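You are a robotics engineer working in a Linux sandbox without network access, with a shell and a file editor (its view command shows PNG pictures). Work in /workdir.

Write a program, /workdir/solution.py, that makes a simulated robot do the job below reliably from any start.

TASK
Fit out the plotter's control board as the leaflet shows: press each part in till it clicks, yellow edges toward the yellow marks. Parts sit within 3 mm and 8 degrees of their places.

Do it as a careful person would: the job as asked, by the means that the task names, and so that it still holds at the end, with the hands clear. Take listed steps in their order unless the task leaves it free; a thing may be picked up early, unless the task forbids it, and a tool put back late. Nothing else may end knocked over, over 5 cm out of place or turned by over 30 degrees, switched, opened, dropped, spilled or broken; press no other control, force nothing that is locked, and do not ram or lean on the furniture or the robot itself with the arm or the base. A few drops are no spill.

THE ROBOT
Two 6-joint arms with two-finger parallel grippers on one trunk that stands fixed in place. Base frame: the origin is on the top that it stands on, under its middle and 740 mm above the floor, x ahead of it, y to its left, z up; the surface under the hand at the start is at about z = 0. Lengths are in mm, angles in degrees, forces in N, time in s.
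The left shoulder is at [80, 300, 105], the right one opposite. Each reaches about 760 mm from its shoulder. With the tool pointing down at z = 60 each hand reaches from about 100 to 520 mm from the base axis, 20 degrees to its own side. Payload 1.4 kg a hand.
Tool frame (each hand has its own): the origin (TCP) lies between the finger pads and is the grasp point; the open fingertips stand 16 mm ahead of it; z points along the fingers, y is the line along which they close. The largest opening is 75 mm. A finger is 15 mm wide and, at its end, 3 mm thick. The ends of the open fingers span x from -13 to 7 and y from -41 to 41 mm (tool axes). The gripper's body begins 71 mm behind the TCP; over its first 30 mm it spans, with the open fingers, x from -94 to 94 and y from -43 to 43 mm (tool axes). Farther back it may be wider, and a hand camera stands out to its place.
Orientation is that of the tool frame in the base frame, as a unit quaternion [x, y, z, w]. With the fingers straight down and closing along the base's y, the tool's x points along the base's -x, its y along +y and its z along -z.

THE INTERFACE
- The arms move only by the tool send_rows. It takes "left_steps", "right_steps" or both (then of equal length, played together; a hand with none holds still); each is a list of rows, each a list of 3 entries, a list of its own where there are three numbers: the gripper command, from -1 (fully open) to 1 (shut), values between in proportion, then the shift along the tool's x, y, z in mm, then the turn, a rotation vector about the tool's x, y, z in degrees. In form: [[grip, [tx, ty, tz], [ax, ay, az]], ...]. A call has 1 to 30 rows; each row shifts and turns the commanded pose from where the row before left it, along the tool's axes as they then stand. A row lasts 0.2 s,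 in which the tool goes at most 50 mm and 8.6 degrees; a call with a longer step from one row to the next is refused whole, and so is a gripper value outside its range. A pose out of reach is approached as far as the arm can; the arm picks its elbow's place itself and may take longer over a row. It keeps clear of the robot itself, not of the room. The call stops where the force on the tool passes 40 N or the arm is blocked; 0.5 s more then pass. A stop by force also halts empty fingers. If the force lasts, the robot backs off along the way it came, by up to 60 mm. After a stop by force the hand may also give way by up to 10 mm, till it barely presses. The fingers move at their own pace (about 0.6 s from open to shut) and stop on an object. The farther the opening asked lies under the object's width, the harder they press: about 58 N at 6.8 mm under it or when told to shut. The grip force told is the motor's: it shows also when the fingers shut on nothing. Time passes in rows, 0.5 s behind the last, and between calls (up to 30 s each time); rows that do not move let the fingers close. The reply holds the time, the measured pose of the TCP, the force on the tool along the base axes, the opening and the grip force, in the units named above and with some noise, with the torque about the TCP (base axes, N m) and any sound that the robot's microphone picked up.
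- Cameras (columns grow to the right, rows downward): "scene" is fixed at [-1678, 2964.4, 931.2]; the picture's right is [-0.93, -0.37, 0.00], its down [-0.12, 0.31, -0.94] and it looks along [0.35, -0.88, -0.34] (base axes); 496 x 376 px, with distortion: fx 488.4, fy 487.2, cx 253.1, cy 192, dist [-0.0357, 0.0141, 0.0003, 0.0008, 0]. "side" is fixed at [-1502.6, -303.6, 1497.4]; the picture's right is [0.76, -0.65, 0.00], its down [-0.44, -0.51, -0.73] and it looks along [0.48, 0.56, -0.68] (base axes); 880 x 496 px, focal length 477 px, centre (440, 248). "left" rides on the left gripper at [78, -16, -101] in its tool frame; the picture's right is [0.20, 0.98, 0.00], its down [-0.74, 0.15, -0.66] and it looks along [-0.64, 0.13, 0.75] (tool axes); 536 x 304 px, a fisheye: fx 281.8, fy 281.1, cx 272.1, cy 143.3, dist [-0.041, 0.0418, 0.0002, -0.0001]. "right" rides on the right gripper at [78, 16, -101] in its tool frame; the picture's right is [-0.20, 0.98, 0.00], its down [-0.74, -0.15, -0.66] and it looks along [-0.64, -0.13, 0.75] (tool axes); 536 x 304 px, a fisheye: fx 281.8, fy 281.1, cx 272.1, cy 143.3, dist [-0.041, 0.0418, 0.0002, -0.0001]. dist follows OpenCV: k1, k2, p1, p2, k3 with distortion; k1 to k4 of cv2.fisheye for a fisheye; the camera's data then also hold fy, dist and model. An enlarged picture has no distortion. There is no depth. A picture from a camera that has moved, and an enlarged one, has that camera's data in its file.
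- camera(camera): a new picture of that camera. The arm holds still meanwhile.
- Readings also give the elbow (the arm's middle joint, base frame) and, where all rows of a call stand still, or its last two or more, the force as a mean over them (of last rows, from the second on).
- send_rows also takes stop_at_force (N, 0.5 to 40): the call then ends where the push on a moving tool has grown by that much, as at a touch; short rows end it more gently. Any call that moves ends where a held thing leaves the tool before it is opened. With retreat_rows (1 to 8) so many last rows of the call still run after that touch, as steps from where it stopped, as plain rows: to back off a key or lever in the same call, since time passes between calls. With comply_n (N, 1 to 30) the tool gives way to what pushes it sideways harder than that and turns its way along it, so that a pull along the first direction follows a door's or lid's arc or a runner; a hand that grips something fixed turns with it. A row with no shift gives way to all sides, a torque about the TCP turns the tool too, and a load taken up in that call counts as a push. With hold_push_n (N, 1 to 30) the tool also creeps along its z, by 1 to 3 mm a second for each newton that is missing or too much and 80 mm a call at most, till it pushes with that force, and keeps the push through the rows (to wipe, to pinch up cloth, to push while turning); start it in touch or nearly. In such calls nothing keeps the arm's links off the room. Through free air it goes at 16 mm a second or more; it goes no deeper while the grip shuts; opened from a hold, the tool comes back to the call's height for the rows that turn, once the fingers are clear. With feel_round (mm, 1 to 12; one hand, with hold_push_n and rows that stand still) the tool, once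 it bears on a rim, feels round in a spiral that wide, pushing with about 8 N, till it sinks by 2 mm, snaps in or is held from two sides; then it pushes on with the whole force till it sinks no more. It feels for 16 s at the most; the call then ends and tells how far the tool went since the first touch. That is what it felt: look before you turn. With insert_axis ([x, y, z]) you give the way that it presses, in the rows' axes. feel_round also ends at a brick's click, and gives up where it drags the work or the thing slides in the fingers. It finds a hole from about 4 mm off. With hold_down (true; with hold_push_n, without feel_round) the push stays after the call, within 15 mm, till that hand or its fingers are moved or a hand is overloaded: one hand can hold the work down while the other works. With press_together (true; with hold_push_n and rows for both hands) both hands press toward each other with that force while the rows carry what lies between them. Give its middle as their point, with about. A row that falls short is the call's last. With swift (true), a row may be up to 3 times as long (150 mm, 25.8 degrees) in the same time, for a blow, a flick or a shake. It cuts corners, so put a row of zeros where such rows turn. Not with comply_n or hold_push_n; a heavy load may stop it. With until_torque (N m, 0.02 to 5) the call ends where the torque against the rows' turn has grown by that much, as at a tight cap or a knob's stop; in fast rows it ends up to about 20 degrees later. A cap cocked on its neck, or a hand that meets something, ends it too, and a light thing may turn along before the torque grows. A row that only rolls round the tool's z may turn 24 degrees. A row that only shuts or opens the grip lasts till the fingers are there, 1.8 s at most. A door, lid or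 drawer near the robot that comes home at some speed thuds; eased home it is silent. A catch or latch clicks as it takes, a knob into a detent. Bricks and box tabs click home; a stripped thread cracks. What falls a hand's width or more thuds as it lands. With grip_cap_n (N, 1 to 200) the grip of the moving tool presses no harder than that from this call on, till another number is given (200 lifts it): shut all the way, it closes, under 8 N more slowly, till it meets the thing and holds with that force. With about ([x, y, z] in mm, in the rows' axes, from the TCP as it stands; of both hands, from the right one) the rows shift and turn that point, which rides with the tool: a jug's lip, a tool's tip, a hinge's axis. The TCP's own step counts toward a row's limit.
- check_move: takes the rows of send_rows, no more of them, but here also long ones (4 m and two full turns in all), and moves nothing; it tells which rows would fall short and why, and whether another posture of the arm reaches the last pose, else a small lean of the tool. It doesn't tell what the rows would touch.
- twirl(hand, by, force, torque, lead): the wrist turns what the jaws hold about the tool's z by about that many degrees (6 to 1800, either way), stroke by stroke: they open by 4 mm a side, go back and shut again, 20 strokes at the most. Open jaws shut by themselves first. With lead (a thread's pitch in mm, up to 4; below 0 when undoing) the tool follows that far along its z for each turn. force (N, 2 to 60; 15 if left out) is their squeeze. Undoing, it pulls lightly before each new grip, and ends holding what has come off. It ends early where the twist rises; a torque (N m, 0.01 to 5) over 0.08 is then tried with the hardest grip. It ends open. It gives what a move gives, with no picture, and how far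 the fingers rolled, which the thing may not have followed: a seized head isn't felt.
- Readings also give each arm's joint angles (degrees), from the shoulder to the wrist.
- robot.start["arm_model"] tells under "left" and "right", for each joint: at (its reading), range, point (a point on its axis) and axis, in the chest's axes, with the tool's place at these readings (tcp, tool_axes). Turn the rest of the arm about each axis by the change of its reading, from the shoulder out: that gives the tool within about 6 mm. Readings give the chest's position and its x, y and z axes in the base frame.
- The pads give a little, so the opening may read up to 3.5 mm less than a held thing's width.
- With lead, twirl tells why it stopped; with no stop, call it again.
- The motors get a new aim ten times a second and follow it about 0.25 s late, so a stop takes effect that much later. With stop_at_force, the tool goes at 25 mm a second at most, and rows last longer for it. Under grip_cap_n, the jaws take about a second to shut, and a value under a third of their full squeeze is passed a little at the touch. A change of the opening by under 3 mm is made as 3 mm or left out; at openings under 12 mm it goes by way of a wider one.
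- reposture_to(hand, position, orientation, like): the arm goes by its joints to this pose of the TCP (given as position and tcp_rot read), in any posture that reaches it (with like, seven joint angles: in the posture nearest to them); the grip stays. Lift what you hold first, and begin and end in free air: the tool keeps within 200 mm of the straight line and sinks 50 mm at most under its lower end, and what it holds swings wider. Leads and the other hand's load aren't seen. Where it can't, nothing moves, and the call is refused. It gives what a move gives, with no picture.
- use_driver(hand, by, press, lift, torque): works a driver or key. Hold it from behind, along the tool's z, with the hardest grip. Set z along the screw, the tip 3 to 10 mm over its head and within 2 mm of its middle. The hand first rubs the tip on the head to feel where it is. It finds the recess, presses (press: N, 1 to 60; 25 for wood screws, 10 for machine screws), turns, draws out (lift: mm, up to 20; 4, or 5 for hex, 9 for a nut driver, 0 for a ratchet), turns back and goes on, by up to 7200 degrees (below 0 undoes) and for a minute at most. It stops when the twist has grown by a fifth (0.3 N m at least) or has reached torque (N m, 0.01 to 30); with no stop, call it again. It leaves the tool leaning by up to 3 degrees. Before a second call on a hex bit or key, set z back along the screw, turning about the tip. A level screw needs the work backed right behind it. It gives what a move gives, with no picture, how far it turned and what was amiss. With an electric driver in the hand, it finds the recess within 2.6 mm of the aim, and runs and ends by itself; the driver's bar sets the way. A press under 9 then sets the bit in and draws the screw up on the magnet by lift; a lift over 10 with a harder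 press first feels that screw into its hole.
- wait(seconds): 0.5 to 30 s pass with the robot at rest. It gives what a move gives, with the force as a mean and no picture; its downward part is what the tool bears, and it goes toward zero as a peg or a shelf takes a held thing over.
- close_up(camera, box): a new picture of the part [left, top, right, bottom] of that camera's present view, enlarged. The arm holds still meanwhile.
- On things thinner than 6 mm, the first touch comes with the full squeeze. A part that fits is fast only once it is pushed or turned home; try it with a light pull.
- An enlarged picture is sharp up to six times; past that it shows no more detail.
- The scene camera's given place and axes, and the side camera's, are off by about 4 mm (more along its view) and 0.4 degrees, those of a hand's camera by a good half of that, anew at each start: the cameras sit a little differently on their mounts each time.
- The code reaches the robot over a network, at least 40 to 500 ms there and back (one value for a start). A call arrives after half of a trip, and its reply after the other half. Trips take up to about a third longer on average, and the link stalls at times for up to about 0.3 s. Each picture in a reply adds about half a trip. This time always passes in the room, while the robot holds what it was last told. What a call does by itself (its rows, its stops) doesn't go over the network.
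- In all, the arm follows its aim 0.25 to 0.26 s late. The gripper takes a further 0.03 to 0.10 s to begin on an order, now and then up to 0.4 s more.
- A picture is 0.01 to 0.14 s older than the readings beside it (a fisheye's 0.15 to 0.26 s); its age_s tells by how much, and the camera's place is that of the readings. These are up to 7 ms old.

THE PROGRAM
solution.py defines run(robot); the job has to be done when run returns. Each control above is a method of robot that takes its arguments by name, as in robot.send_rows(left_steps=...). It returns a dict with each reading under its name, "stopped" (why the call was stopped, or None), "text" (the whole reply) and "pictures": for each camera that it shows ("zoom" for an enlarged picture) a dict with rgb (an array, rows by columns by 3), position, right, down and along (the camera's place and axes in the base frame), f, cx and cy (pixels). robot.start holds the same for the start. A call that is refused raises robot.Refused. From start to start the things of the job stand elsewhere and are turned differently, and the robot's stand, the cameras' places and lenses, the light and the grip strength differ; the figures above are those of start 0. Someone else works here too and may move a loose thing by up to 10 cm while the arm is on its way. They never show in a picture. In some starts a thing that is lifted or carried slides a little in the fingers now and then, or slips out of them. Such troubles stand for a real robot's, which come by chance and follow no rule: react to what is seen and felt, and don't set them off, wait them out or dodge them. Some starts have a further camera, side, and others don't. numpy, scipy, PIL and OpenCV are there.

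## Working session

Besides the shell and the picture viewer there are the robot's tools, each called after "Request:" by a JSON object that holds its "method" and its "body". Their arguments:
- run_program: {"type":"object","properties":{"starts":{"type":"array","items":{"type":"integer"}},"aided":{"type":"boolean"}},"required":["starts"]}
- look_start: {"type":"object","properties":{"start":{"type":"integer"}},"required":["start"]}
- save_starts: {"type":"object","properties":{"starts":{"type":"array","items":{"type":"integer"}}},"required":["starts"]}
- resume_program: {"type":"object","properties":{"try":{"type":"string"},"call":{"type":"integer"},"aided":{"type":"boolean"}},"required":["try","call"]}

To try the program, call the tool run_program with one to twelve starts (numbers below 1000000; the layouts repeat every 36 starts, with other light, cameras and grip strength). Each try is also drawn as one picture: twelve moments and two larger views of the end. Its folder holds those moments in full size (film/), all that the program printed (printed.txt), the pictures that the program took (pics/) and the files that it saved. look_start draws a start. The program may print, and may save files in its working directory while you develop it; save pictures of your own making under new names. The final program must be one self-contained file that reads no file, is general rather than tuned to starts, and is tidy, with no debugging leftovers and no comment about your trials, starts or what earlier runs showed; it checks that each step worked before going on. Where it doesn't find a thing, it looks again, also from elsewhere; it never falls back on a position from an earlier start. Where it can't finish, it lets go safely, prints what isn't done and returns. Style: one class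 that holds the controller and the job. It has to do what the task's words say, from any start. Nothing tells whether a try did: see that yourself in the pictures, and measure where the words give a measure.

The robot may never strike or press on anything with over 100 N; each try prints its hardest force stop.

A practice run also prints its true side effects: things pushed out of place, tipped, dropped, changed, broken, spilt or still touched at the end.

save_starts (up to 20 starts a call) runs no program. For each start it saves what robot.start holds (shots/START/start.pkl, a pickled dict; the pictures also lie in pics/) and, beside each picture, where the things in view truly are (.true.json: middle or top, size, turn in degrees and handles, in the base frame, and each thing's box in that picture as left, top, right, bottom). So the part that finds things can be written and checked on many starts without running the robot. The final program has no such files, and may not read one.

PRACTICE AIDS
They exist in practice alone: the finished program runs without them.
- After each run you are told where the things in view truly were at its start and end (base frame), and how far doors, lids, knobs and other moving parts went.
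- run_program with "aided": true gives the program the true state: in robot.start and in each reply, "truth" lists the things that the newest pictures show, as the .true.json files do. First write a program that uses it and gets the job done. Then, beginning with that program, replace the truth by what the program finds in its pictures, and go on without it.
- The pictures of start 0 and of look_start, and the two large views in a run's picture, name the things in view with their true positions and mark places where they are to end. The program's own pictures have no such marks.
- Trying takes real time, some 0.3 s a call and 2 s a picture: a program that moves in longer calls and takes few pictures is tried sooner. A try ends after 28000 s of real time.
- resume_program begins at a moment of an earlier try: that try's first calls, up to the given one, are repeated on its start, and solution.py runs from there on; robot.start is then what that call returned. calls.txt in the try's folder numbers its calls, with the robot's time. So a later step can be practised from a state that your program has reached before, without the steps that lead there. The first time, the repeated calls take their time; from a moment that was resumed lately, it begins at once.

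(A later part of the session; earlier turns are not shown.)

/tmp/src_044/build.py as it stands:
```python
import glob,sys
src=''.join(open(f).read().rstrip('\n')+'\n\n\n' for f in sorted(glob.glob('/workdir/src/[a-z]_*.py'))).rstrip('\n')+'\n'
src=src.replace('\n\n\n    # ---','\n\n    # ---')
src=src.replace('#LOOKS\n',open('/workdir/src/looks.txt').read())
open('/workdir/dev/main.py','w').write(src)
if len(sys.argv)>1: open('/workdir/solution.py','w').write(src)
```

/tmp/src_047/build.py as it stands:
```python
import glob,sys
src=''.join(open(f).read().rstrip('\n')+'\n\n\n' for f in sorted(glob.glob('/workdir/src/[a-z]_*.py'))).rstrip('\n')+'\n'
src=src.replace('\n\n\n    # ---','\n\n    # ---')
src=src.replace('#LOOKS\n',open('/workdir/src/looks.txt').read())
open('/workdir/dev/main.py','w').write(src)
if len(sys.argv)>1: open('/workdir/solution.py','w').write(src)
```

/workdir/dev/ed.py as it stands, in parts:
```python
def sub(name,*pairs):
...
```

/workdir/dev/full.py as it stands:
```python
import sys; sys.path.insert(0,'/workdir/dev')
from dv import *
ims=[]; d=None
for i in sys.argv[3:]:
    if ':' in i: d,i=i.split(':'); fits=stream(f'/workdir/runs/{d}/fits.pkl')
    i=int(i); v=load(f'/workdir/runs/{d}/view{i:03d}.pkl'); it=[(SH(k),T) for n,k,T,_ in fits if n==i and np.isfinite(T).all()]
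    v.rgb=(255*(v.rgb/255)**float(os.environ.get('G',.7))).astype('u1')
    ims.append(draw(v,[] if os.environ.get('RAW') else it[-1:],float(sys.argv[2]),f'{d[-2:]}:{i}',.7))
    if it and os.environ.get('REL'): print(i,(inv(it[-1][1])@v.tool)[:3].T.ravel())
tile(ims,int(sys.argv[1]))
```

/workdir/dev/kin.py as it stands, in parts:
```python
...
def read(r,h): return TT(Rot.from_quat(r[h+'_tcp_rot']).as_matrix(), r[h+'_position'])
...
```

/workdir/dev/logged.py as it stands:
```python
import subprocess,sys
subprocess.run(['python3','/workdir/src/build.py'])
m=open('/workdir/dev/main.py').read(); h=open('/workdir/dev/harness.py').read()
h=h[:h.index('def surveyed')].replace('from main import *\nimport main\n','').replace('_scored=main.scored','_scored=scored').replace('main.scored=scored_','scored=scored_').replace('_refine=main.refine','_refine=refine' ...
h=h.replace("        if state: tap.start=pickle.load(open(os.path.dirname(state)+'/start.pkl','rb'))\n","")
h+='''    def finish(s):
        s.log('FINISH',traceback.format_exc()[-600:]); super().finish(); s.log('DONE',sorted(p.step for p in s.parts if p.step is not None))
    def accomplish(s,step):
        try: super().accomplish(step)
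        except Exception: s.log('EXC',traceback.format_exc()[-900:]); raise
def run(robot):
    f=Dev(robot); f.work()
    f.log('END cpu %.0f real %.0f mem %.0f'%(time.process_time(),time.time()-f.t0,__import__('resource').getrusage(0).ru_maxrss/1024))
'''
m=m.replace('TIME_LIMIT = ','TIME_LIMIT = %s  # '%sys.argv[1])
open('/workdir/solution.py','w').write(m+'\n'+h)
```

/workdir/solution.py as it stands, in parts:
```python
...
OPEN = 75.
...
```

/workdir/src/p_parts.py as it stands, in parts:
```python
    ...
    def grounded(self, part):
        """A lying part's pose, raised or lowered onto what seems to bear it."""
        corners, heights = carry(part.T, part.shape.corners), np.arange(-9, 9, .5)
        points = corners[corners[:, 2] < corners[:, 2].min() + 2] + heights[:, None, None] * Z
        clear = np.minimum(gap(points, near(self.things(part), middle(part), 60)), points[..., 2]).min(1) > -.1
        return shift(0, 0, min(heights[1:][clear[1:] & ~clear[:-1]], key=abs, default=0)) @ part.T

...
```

```bash
cd /workdir; awk -F'[][ ]' '$2>=3440 && $2<=3720' runs/049_start158/log.txt | cut -c1-190 | head -60; cat src/p_parts.py | sed -n 1,200p
```

```text
[3441 c730 v129]     bear [ -0.  -0. -14.] [-0.6 -0.5 -3. ] [-0.5, -0.5, 11.6]
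[3441 c732 v129]   >> heard: snap
[3444 c732 v129]     bear [ -0.  -0. -22.] [-1.   0.2 -5. ] [-1.2, 0.7, 19.3]
[3450 c738 v130]   confirm 3 True fit 0.81 col 0.08 yel 56 sh 0.98 n613 -
[3450 c738 v130] STEP 4 stepper cpu 112 real 2280
[3450 c738 v130]   take left stepper [232 218  14] up[ 1.   0.  -0.2] low 5.8 y2.5 | - w 20.5 cost 52 down -0.99
[3462 c743 v131]     track fit 0.71 col 0.80 yel 25 sh 1.00 n398 [ 1.2  1.  -0.9  1.1 -2.8  0.2]
[3464 c745 v132]     track fit 0.70 col 0.75 yel 33 sh 1.00 n483 [-0.1 -0.7  0.5 -0.3  1.6 -0.3]
[3482 c757 v132]     clasp w 33.9/20.5 now 33.9 ov 14.1 err [ 1.1  0.9 -7.5] sag [ 0.  0.  0.  0.  0. -0.]
[3482 c757 v132]   SETBACK Setback('the fingers did not shut on the part') ['advance', 'fetch', 'take', 'take', 'clasp', 'clasp']
[3482 c758 v133] examine [233. 219.  13.] ['stepper'] best 1.24 stepper [232 219  14] up[ 1.   0.1 -0.2] low 5.0 y1.0 | -
[3488 c760 v134]   study ok stepper [233 219  15] up[ 1.   0.  -0.1] low 7.2 y2.5 | -
[3488 c760 v134] STEP 4 stepper cpu 116 real 2305
[3488 c760 v134]   take left stepper [233 219  15] up[ 1.   0.  -0.1] low 7.2 y2.5 | - w 20.5 cost 54 down -0.99
[3496 c763 v135]     track fit 0.81 col 0.82 yel 24 sh 1.00 n415 [-1.   0.8 -1.2 -4.2 -2.4 -0. ]
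[3499 c765 v136]     track fit 0.69 col 0.72 yel 31 sh 1.00 n540 [ 0.4 -0.2  0.3  0.8  0.5 -0.3]
[3515 c776 v136]     clasp w 29.7/20.5 now 30.1 ov 14.1 err [ 0.2  0.4 -7.7] sag [0.2 0.  0.  0.  0.  0. ]
[3515 c776 v136]   SETBACK Setback('the fingers did not shut on the part') ['advance', 'fetch', 'take', 'take', 'clasp', 'clasp']
[3515 c777 v137] examine [233. 220.  14.] ['stepper'] best 1.25 stepper [233 219  15] up[ 0.9  0.1 -0.4] low 4.9 y1.0 | -
[3522 c779 v138]   study ok stepper [233 220  14] up[ 1.   0.  -0.1] low 6.4 y2.5 | -
[3522 c779 v138] STEP 4 stepper cpu 120 real 2326
[3522 c779 v138]   take left stepper [233 220  14] up[ 1.   0.  -0.1] low 6.4 y2.5 | - w 20.5 cost 54 down -0.99
[3531 c782 v139]     track fit 0.79 col 0.82 yel 24 sh 1.00 n414 [-1.1 -0.3 -0.5 -3.7 -2.4 -0.2]
[3533 c784 v140]     track fit 0.70 col 0.73 yel 31 sh 1.00 n538 [ 0.3  0.1  0.4  0.6  0.7 -0.2]
[3549 c795 v140]     clasp w 33.9/20.5 now 33.9 ov 14.1 err [-0.2  0.9 -7.9] sag [ 0.  -0.3  0.   0.   0.   0. ]
[3549 c795 v140]   SETBACK Setback('the fingers did not shut on the part') ['advance', 'fetch', 'take', 'take', 'clasp', 'clasp']
[3549 c796 v141] examine [233. 220.  14.] ['stepper'] best 1.25 stepper [233 220  14] up[ 1.   0.  -0.3] low 4.5 y1.0 | -
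[3555 c798 v142]   study ok stepper [234 219  14] up[ 1.  -0.  -0.1] low 6.0 y2.5 | -
[3555 c798 v142] STEP 4 stepper cpu 124 real 2349
[3555 c798 v142]   take left stepper [234 219  14] up[ 1.  -0.  -0.1] low 6.0 y2.5 | - w 20.5 cost 54 down -0.99
[3563 c801 v143]     track fit 0.69 col 0.78 yel 26 sh 1.00 n528 [-2.   2.6 -0.7  0.2  0.2  0. ]
[3566 c803 v144]     track fit 0.71 col 0.73 yel 29 sh 1.00 n536 [ 0.5 -0.1  0.3  0.   0.2 -0.1]
[3585 c816 v144]     clasp w 29.7/20.5 now 30.1 ov 14.1 err [ 0.3  0.9 -8.8] sag [0.  0.  0.  0.  0.1 0. ]
[3585 c816 v144]   SETBACK Setback('the fingers did not shut on the part') ['advance', 'fetch', 'take', 'take', 'clasp', 'clasp']
[3585 c817 v145] examine [233. 221.  13.] ['stepper'] best 1.24 stepper [232 221  15] up[ 1.   0.  -0.2] low 6.0 y1.0 | -
[3588 c819 v146]   study ok stepper [231 222  13] up[ 1.   0.  -0.1] low 5.7 y2.5 | -
[3588 c819 v146] STEP 4 stepper cpu 128 real 2370
[3588 c819 v146]   shove 1 stepper [231 222  13] up[ 1.   0.  -0.1] low 5.7 y2.5 | -
[3601 c822 v146]     pokes left 404
[3601 c822 v146]     pokes right 267
[3605 c824 v147]     track fit 0.83 col 0.76 yel 30 sh 1.00 n370 [ 0.6 -1.3  0.4  0.1  0.3 -0.3]
[3623 c836 v148] examine [252. 199.  14.] ['stepper'] best 1.22 stepper [241 216  11] up[ 1.   0.3 -0.1] low 0.9 y1.0 | -
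[3628 c838 v149]   study ok stepper [240 216  13] up[ 1.   0.  -0.1] low 5.4 y2.5 | -
[3628 c838 v149] STEP 4 stepper cpu 137 real 2396
[3628 c838 v149]   take left stepper [240 216  13] up[ 1.   0.  -0.1] low 5.4 y2.5 | - w 20.5 cost 54 down -0.99
[3637 c841 v150]     track fit 0.86 col 0.82 yel 21 sh 1.00 n426 [ 0.3 -0.6  0.2 -3.7 -4.9  0.1]
[3639 c843 v151]     track fit 0.70 col 0.71 yel 28 sh 1.00 n542 [-0.  -0.1  0.2  0.4  1.5 -0.2]
[3656 c854 v151]     clasp w 33.9/20.5 now 33.9 ov 14.1 err [-0.6  0.7 -7.7] sag [ 0.   0.   0.1 -0.2  0.   0. ]
[3656 c854 v151]   SETBACK Setback('the fingers did not shut on the part') ['advance', 'fetch', 'take', 'take', 'clasp', 'clasp']
[3656 c855 v152] examine [240. 215.  13.] ['stepper'] best 1.21 stepper [240 215  13] up[ 1.   0.1 -0.3] low 3.5 y1.0 | -
[3660 c857 v153]   study ok stepper [240 215  14] up[ 1.   0.  -0.1] low 5.7 y2.5 | -
[3660 c857 v153] STEP 4 stepper cpu 140 real 2418
[3660 c857 v153]   take left stepper [240 215  14] up[ 1.   0.  -0.1] low 5.7 y2.5 | - w 20.5 cost 54 down -0.99
[3667 c860 v154]     track fit 0.71 col 0.74 yel 17 sh 1.00 n513 [-0.4  1.8 -1.1  1.6 -1.5  0.5]
[3670 c862 v155]     track fit 0.73 col 0.72 yel 26 sh 1.00 n515 [-0.3 -1.   0.9 -1.6  1.6 -0.6]
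[3686 c873 v155]     clasp w 19.6/20.5 now 19.6 ov 14.1 err [-0.4 -0.2 -0.1] sag [0. 0. 0. 0. 0. 0.]
[3688 c875 v156]     inspect fit 0.68 col 0.75 yel 25 sh 0.87 n457 [-0.   0.2 -0.2  0.5  1.   1.1] y2.5
[3688 c875 v156] STEP 4 stepper cpu 142 real 2435
[3688 c875 v156]   hand_over left w 12.1 cost 11 angle 104 [36. 31. 84. 56. 36. 75.]
[3697 c878 v157]     inspect fit 0.65 col 0.78 yel 28 sh 0.86 n455 [-0.1  0.   0.   0.3 -0.3  0.3] y2.5
    # ------------------------------------------------------------ planning how to hold a part

    def access(self, hand, shape, T, ways, play, solids, force=0):
        """The cost for a hand to come down with each of some grasps on a part at T, and to press it with a force;
        infinite where it can't."""
        arm, tools, cost = self.arm[hand], T @ ways.tool, np.full(len(ways.width), np.inf)
        k = np.nonzero((tools[:, 2, 2] < -.6) & (np.abs(tools[:, 2, 1]) < .5))[0]
        joints = backward(arm, np.array([tools[k], shift(0, 0, headroom(shape, T)) @ tools[k]]))
        reach = slack(arm, joints).min(0)
        k, joints, reach = k[reach > 1.5], joints[:, reach > 1.5], reach[reach > 1.5]
        if len(k):
            space = np.minimum(*(room(hand, tools[k], ways.width[k] + extra, solids) for extra in (play, -1.5)))
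            fits = space > np.clip(1.1 - .4 * self.setbacks, -2, .3)
            k, joints, reach, space = k[fits], joints[:, fits], reach[fits], space[fits]
            free = self.clearance(hand, joints, self.furniture(), -99, False).min(0)
            weakness = np.maximum(force - strength(arm, joints[0]), 0)
            cost[k] = np.where(free > 2, 10 / np.maximum(space, .3) + 10 * np.maximum(-space, 0) + 60 / reach + 60 / np.maximum(free, 2)
                               + 8 * (1 + tools[k, 2, 2]) + 60 * tools[k, 2, 1] ** 2 + 3 * weakness + .3 * weakness ** 2, np.inf)
        return cost

    def placing(self, hand, part, ways, goals):
        """The cost of setting a part down at each goal with each grasp."""
        solids, seated = self.things(part), goals[:, 2, 3] > BOARD_TOP
        sights = unit((goals[:, None] @ ways.tool @ self.mount[hand])[..., :3, 3] - goals[:, None, :3, 3])
        return (np.array([self.access(hand, part.shape, goal, ways, 6, solids, force) for goal, force in zip(goals, 27 * seated)])
                + 60 * np.maximum(.6 - sights[..., 2], 0) * seated[:, None])

    def relays(self, part, goals, count=50):
        """For each hand, some grasps to take a part over with, and what it costs from there to bring it to a goal."""
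        ways = grasps(part.kind)
        last = {hand: cheapest(ways, self.placing(hand, part, ways, goals).min(0), count, self.random) for hand in SIDE}
        relays = {}
        for hand in SIDE:
            between, final = cheapest(ways, 0, min(count, 150), self.random), some(last[OTHER[hand]], slice(100))
            between.cost += HANDOVER + (passing(part.shape, hand, between, final) + final.cost).min(1, initial=np.inf)
            relays[hand] = Record(**{name: np.r_[values, vars(between)[name]] for name, values in vars(last[hand]).items()})
        return relays

    def prospects(self, hand, part, ways, goals, relays):
        """What it costs to bring a part from each grasp to a goal: at once, and by way of each of the other hand's relays."""
        onward = relays[OTHER[hand]]
        return self.placing(hand, part, ways, goals).min(0), HANDOVER + passing(part.shape, hand, ways, onward) + onward.cost

    def grounded(self, part):
        """A lying part's pose, raised or lowered onto what seems to bear it."""
        corners, heights = carry(part.T, part.shape.corners), np.arange(-9, 9, .5)
        points = corners[corners[:, 2] < corners[:, 2].min() + 2] + heights[:, None, None] * Z
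        clear = np.minimum(gap(points, near(self.things(part), middle(part), 60)), points[..., 2]).min(1) > -.1
        return shift(0, 0, min(heights[1:][clear[1:] & ~clear[:-1]], key=abs, default=0)) @ part.T

    def pickup(self, part, goals, relays, count=60):
        """The cost, hand and grasp of the best way to pick a part up. The choice is the more varied, the more went wrong."""
        ways, solids, best = grasps(part.kind), self.things(part), (np.inf, None, None)
        holder = self.holder_of(part)
        for hand in SIDE:
            cost = self.access(hand, part.shape, self.grounded(part), ways, 5, solids)
            if holder is not None:
                cost += 2 * max(norm((holder - self.arm[OTHER[hand]].base)[:2, 3]) - 610, 0)
            options = cheapest(ways, cost, 400, self.random, 4)
            direct = cheapest(options, self.placing(hand, part, options, goals).min(0), 1, self.random, .3 + 2 * self.setbacks)
            others = cheapest(ways, cost, count, self.random, 2 + self.setbacks)
            others.cost += self.prospects(hand, part, others, goals, relays)[1].min(1, initial=np.inf)
            for choice in direct, others:
                if choice.cost.min(initial=np.inf) < best[0]:
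                    best = choice.cost.min(), hand, some(choice, choice.cost.argmin())
        return best

    def pokes(self, hand, points, lean, solids, paths=np.zeros((1, 1, 3))):
        """Poses in which the shut fingertips come down on some of these points and can slide along the paths from there.
        Returns the points' indices, the poses and their joint angles."""
        bearing, tilt, roll = self.random.uniform(0, (360, lean, 360), (len(points), 3)).T
        tools = shift(points) @ turn(2, bearing) @ turn(1, 180 - tilt) @ turn(2, roll) @ shift(-1, 0, -TIP)
        tools[:, 2, 3] = points[:, 2] - (tools[:, 2, :3] @ finger_points(0).T).min(1)
        stations = shift(paths) @ tools
        joints = backward(self.arm[hand], np.r_[stations, shift(0, 0, HOVER) @ stations[[0, -1]]])
        k = np.nonzero(slack(self.arm[hand], joints).min(0) > 3)[0]
        k = k[own_room(joints[:, k]).min(0) > -20][:500]
        k = k[self.clearance(hand, joints[:, k], self.surroundings(hand), -99).min(0) > 2]
        for station in stations:
            k = k[room(hand, shift(0, 0, 2.5) @ station[k], np.zeros(len(k)), solids) > 1.5] if len(k) else k
        if not len(k):
            raise Setback('there is no room for the fingers')
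        return k, tools[k], joints[0, k]

    # ------------------------------------------------------------ taking, passing and setting down

    def track(self, hand, part, shift_error, turn_error):
        """Takes a close look at a part that the hand is about to take."""
        view = self.masked(self.picture(hand, middle(part), part.shape.radius + 3 * shift_error + 4), part)
        if part.hand:
            view.blockers[9:21] = placed(part.T @ inv(part.held), gripper_solids(part.hand, round(part.width, 1)))
        found = rated(part.shape, view, part.T, shift_error + 1, turn_error + 2)
        if not found.good and not (found.fit > .6 and found.count > 80):
            found = hypotheses(part.kind, view, middle(part))[0]
            part.sure = found.good and norm(difference(found.T, part.T)[3:]) < 25
            if not part.sure:
                raise Setback('the part is not where it was')
        if not note(part, found, view, loosened(part, shift_error, turn_error)):
            raise Setback('the part lies the other way round')

    def inspect(self, hand, part, errors=(1.5, .4, 1.5, 1.5, 5, 1.5)):
        """Looks how a part sits in the fingers, given the errors along the tool's axes. False if it is the other way round."""
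        part.T = self.tool(hand) @ part.held
        view = self.masked(self.picture(hand, middle(part), part.shape.radius + 8), part)
        axes = np.kron(np.eye(2), view.tool[:3, :3])
        for doubt in (1, 3):
            known = Record(T=view.tool @ part.held, weight=axes @ np.diag((doubt * np.array(errors)) ** -2.) @ axes.T)
            found = scored(part.shape, view, hunt(part.shape, view, known))
            if found.good or found.fit > .55 and found.count > 80:
                same = note(part, found, view, loosened(known, 3, 3))
                part.held = inv(view.tool) @ part.T
                return same
        return True

    def check_hold(self, part):
        if self.width(part.hand) < part.width - min(3.5, part.width / 2):
            part.T, part.hand, part.sure = self.tool(part.hand) @ part.held, None, False
            raise Setback('the part has left the fingers')

    def clasp(self, hand, part, way):
        """Shuts the fingers on a part, and checks by their gap that they have it. One in the other hand is tugged at first."""
        arrived = norm(difference(self.tool(hand), part.T @ way.tool)[:3]) < 4
        if arrived:
            self.set_width(hand, 0)
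        if arrived and part.hand:
            joints = self.joints(hand)
            for force in (5, 0):
                self.bear(hand, joints, -force * self.tool(hand)[:3, 2], 2)
        if not (arrived and -2.4 < self.width(hand) - way.width < (0 if part.hand else 1.2)):
            self.set_width(hand, max(way.width + 7, self.width(hand) + 7 * arrived))
            self.glide(hand, self.tool(hand) @ shift(0, 0, -45))
            part.sure = False
            raise Setback('the fingers did not shut on the part')
        held = inv(self.tool(hand)) @ part.T
        held[1, 3] += (carry(inv(way.tool), part.shape.centre) - carry(held, part.shape.centre))[1]
        part.hand, part.held, part.width, part.misses = hand, held, self.width(hand), 0

    def take(self, hand, part, way):
        """Picks a lying part up."""
        tool, openings = part.T @ way.tool, np.minimum(way.width + np.array([14., 10, 7, 5]), OPEN)
        space = room(hand, np.array([self.grounded(part) @ way.tool] * 4), openings, self.things(part))
        up, rise = unit(Z - tool[2, 1] * tool[:3, 1]), headroom(part.shape, part.T)
        self.park(OTHER[hand])
        self.set_width(hand, openings[np.argmax(np.minimum(space, openings / 5 - way.width / 5))])
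        self.travel(hand, backward(self.arm[hand], shift(0, 0, rise) @ tool))
        self.track(hand, part, 2, 1)
        self.glide(hand, shift(14 * up) @ part.T @ way.tool)
        self.track(hand, part, .7, .4)
        self.settle(hand, backward(self.arm[hand], shift(14 * up) @ part.T @ way.tool), 1)
        if carry(part.T @ way.tool, finger_points(0))[:, 2].min() < lowest(part.shape, part.T) + 2.5:
            self.glide(hand, shift(5 * up) @ part.T @ way.tool, 5, .5)
            self.glide(hand, shift(-2 * up) @ part.T @ way.tool, 5)
        else:
            self.glide(hand, part.T @ way.tool, 5, .5)
        self.clasp(hand, part, way)
        height, part.moves = self.tool(hand)[2, 3], 0
        try:
            self.unnest(part)
            self.lift(hand, height + rise - self.tool(hand)[2, 3])
            if self.tool(hand)[2, 3] < height + rise - 12:
                raise Setback('the part does not come up')
        except Setback:
            part.sure = False
            self.let_go(part)
            raise
        self.check_hold(part)
        self.inspect(hand, part)

    def meeting(self, giver, part, way):
        """The giver's joint angles at which the other hand can come up to the part and the giver can draw back."""
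        taker, count = OTHER[giver], 15000
        poses = pose(Rotation.random(count, self.random).as_matrix(), self.random.uniform((240, -90, 130), (400, 90, 260), (count, 3)))
        strokes = shift(np.outer((0, -.5, -1), APPROACH * Z))[:, None]
        joints = {giver: backward(self.arm[giver], poses @ inv(part.held) @ strokes), taker: backward(self.arm[taker], poses @ way.tool @ strokes)}
        reach = np.min([slack(self.arm[hand], joints[hand]) for hand in SIDE], (0, 1))
        best = np.inf, None
        for k in np.nonzero(reach > 6)[0][:80]:
            free = min(self.clearance(hand, joints[hand][:, k], self.furniture(), 60).min() for hand in SIDE)
            spacing = min(gap(arm_points(self.arm[hand], joints[hand][0, k]), self.arm_solids(OTHER[hand], joints[OTHER[hand]][0, k])).min()
                          for hand in SIDE)
            cost = 200 / reach[k] + 200 / max(free, 1) + 600 / max(spacing - 50, 1) + sum(self.effort(hand, joints[hand][0, k]) for hand in SIDE)
            if free > 12 and spacing > 65 and cost < best[0]:
                best = cost, joints[giver][0, k]
        return best[1]

    def hand_over(self, part, way, joints):
        """Passes a part to the other hand, with the giver at these joint angles."""
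        giver, taker, width = part.hand, OTHER[part.hand], part.width
        self.park(taker)
        self.set_width(taker, way.width + 10)
        self.travel(giver, joints)
        self.check_hold(part)
        self.inspect(giver, part, (1, .4, 1, 1, 3, 1))
        try:
            self.travel(taker, backward(self.arm[taker], part.T @ way.tool @ shift(0, 0, -APPROACH)))
            self.track(taker, part, 4, 1.5)
            for distance in (30, 14):
                self.glide(taker, part.T @ way.tool @ shift(0, 0, -distance))
                with suppress(Setback):
                    self.track(taker, part, .7, .4)
```

```bash
cd /workdir/dev; python3 full.py 4 0.8 049_start155:167 168 169 172 049_start158:131 132 136 155
```

```text
(no output)
```

View /tmp/a.png

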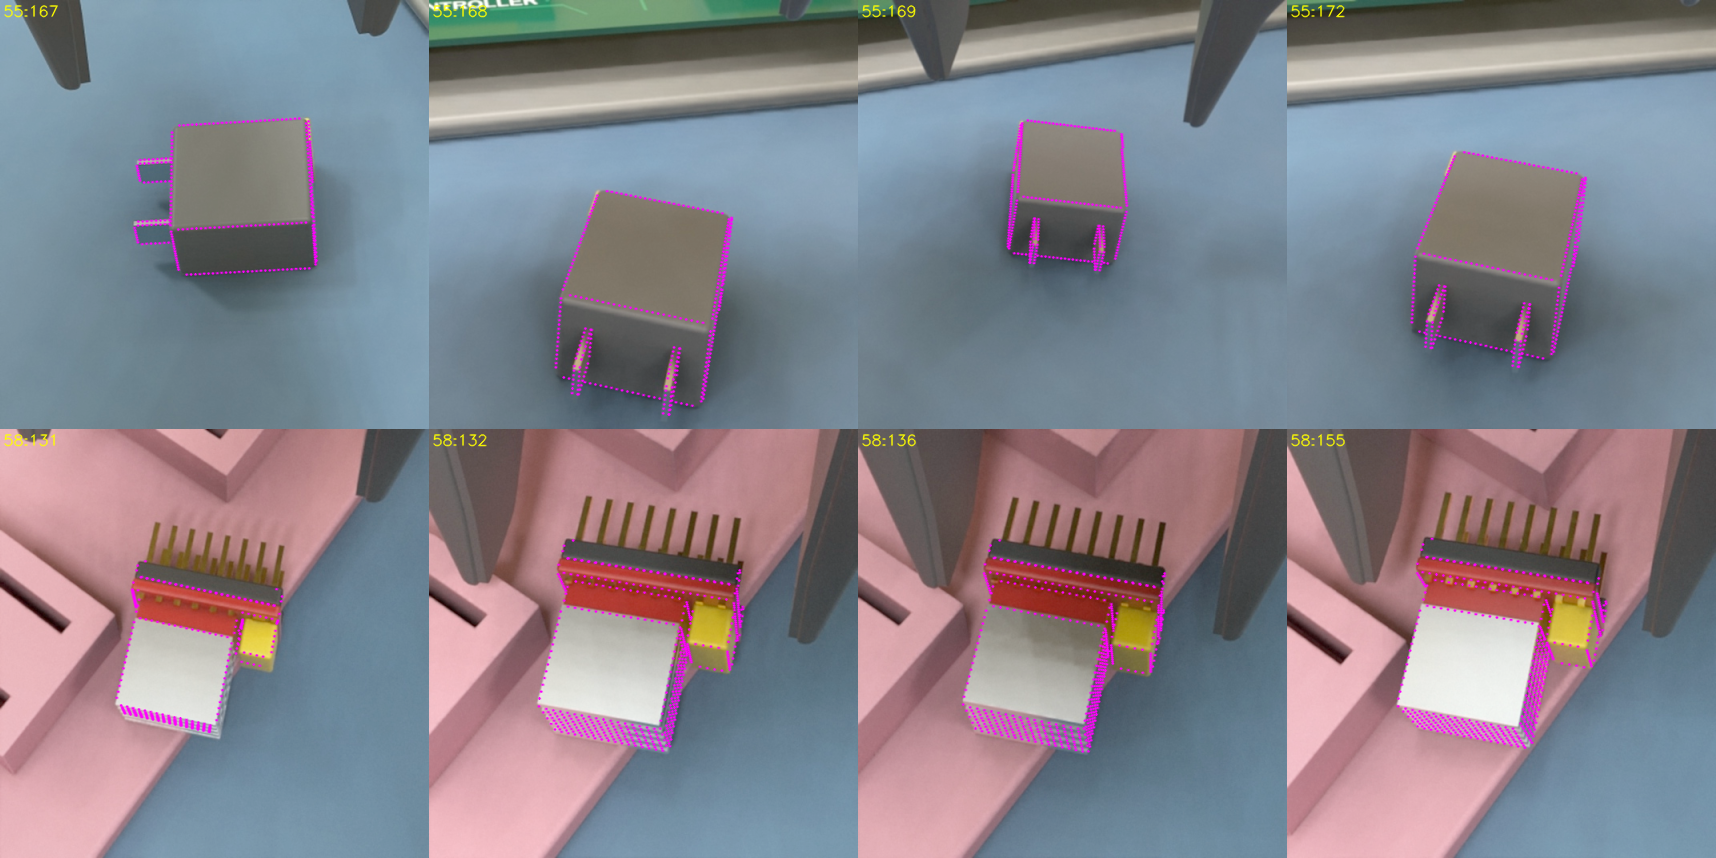

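```bash
cd /workdir/dev; python3 - <<'E'
from ed import sub
sub('p_parts.py',
"if not found.good and not (found.fit > .6 and found.count > 80):", "if not found.good and not (found.fit > max(.6 - .05 * self.setbacks, .5) and found.count > 80):",
"np.minimum(way.width + np.array([14., 10, 7, 5]), OPEN)", "np.minimum(way.width + np.array([14., 10, 7, 5])[self.setbacks % 3:], OPEN)",
"np.array([self.grounded(part) @ way.tool] * 4)", "np.array([self.grounded(part) @ way.tool] * len(openings))")
E
cd ..; grep -n "TIME_LIMIT" src/*.py; python3 src/build.py; cd dev; python3 logged.py 12000; cd ..; python3 -c "
import ast;ast.parse(open('solution.py').read());print('ok')"; grep -n "^TIME_LIMIT" solution.py; df -h /workdir | tail -1; du -sh runs; nproc
```

```text
src/m_arm.py:21:TIME_LIMIT = 12500.
src/q_fit.py:213:            if self.readings['time'] > TIME_LIMIT:
ok
1310:TIME_LIMIT = 12000  # 12500.
/dev/vda        252G   19G   63G  23% /
17G	runs
2
```

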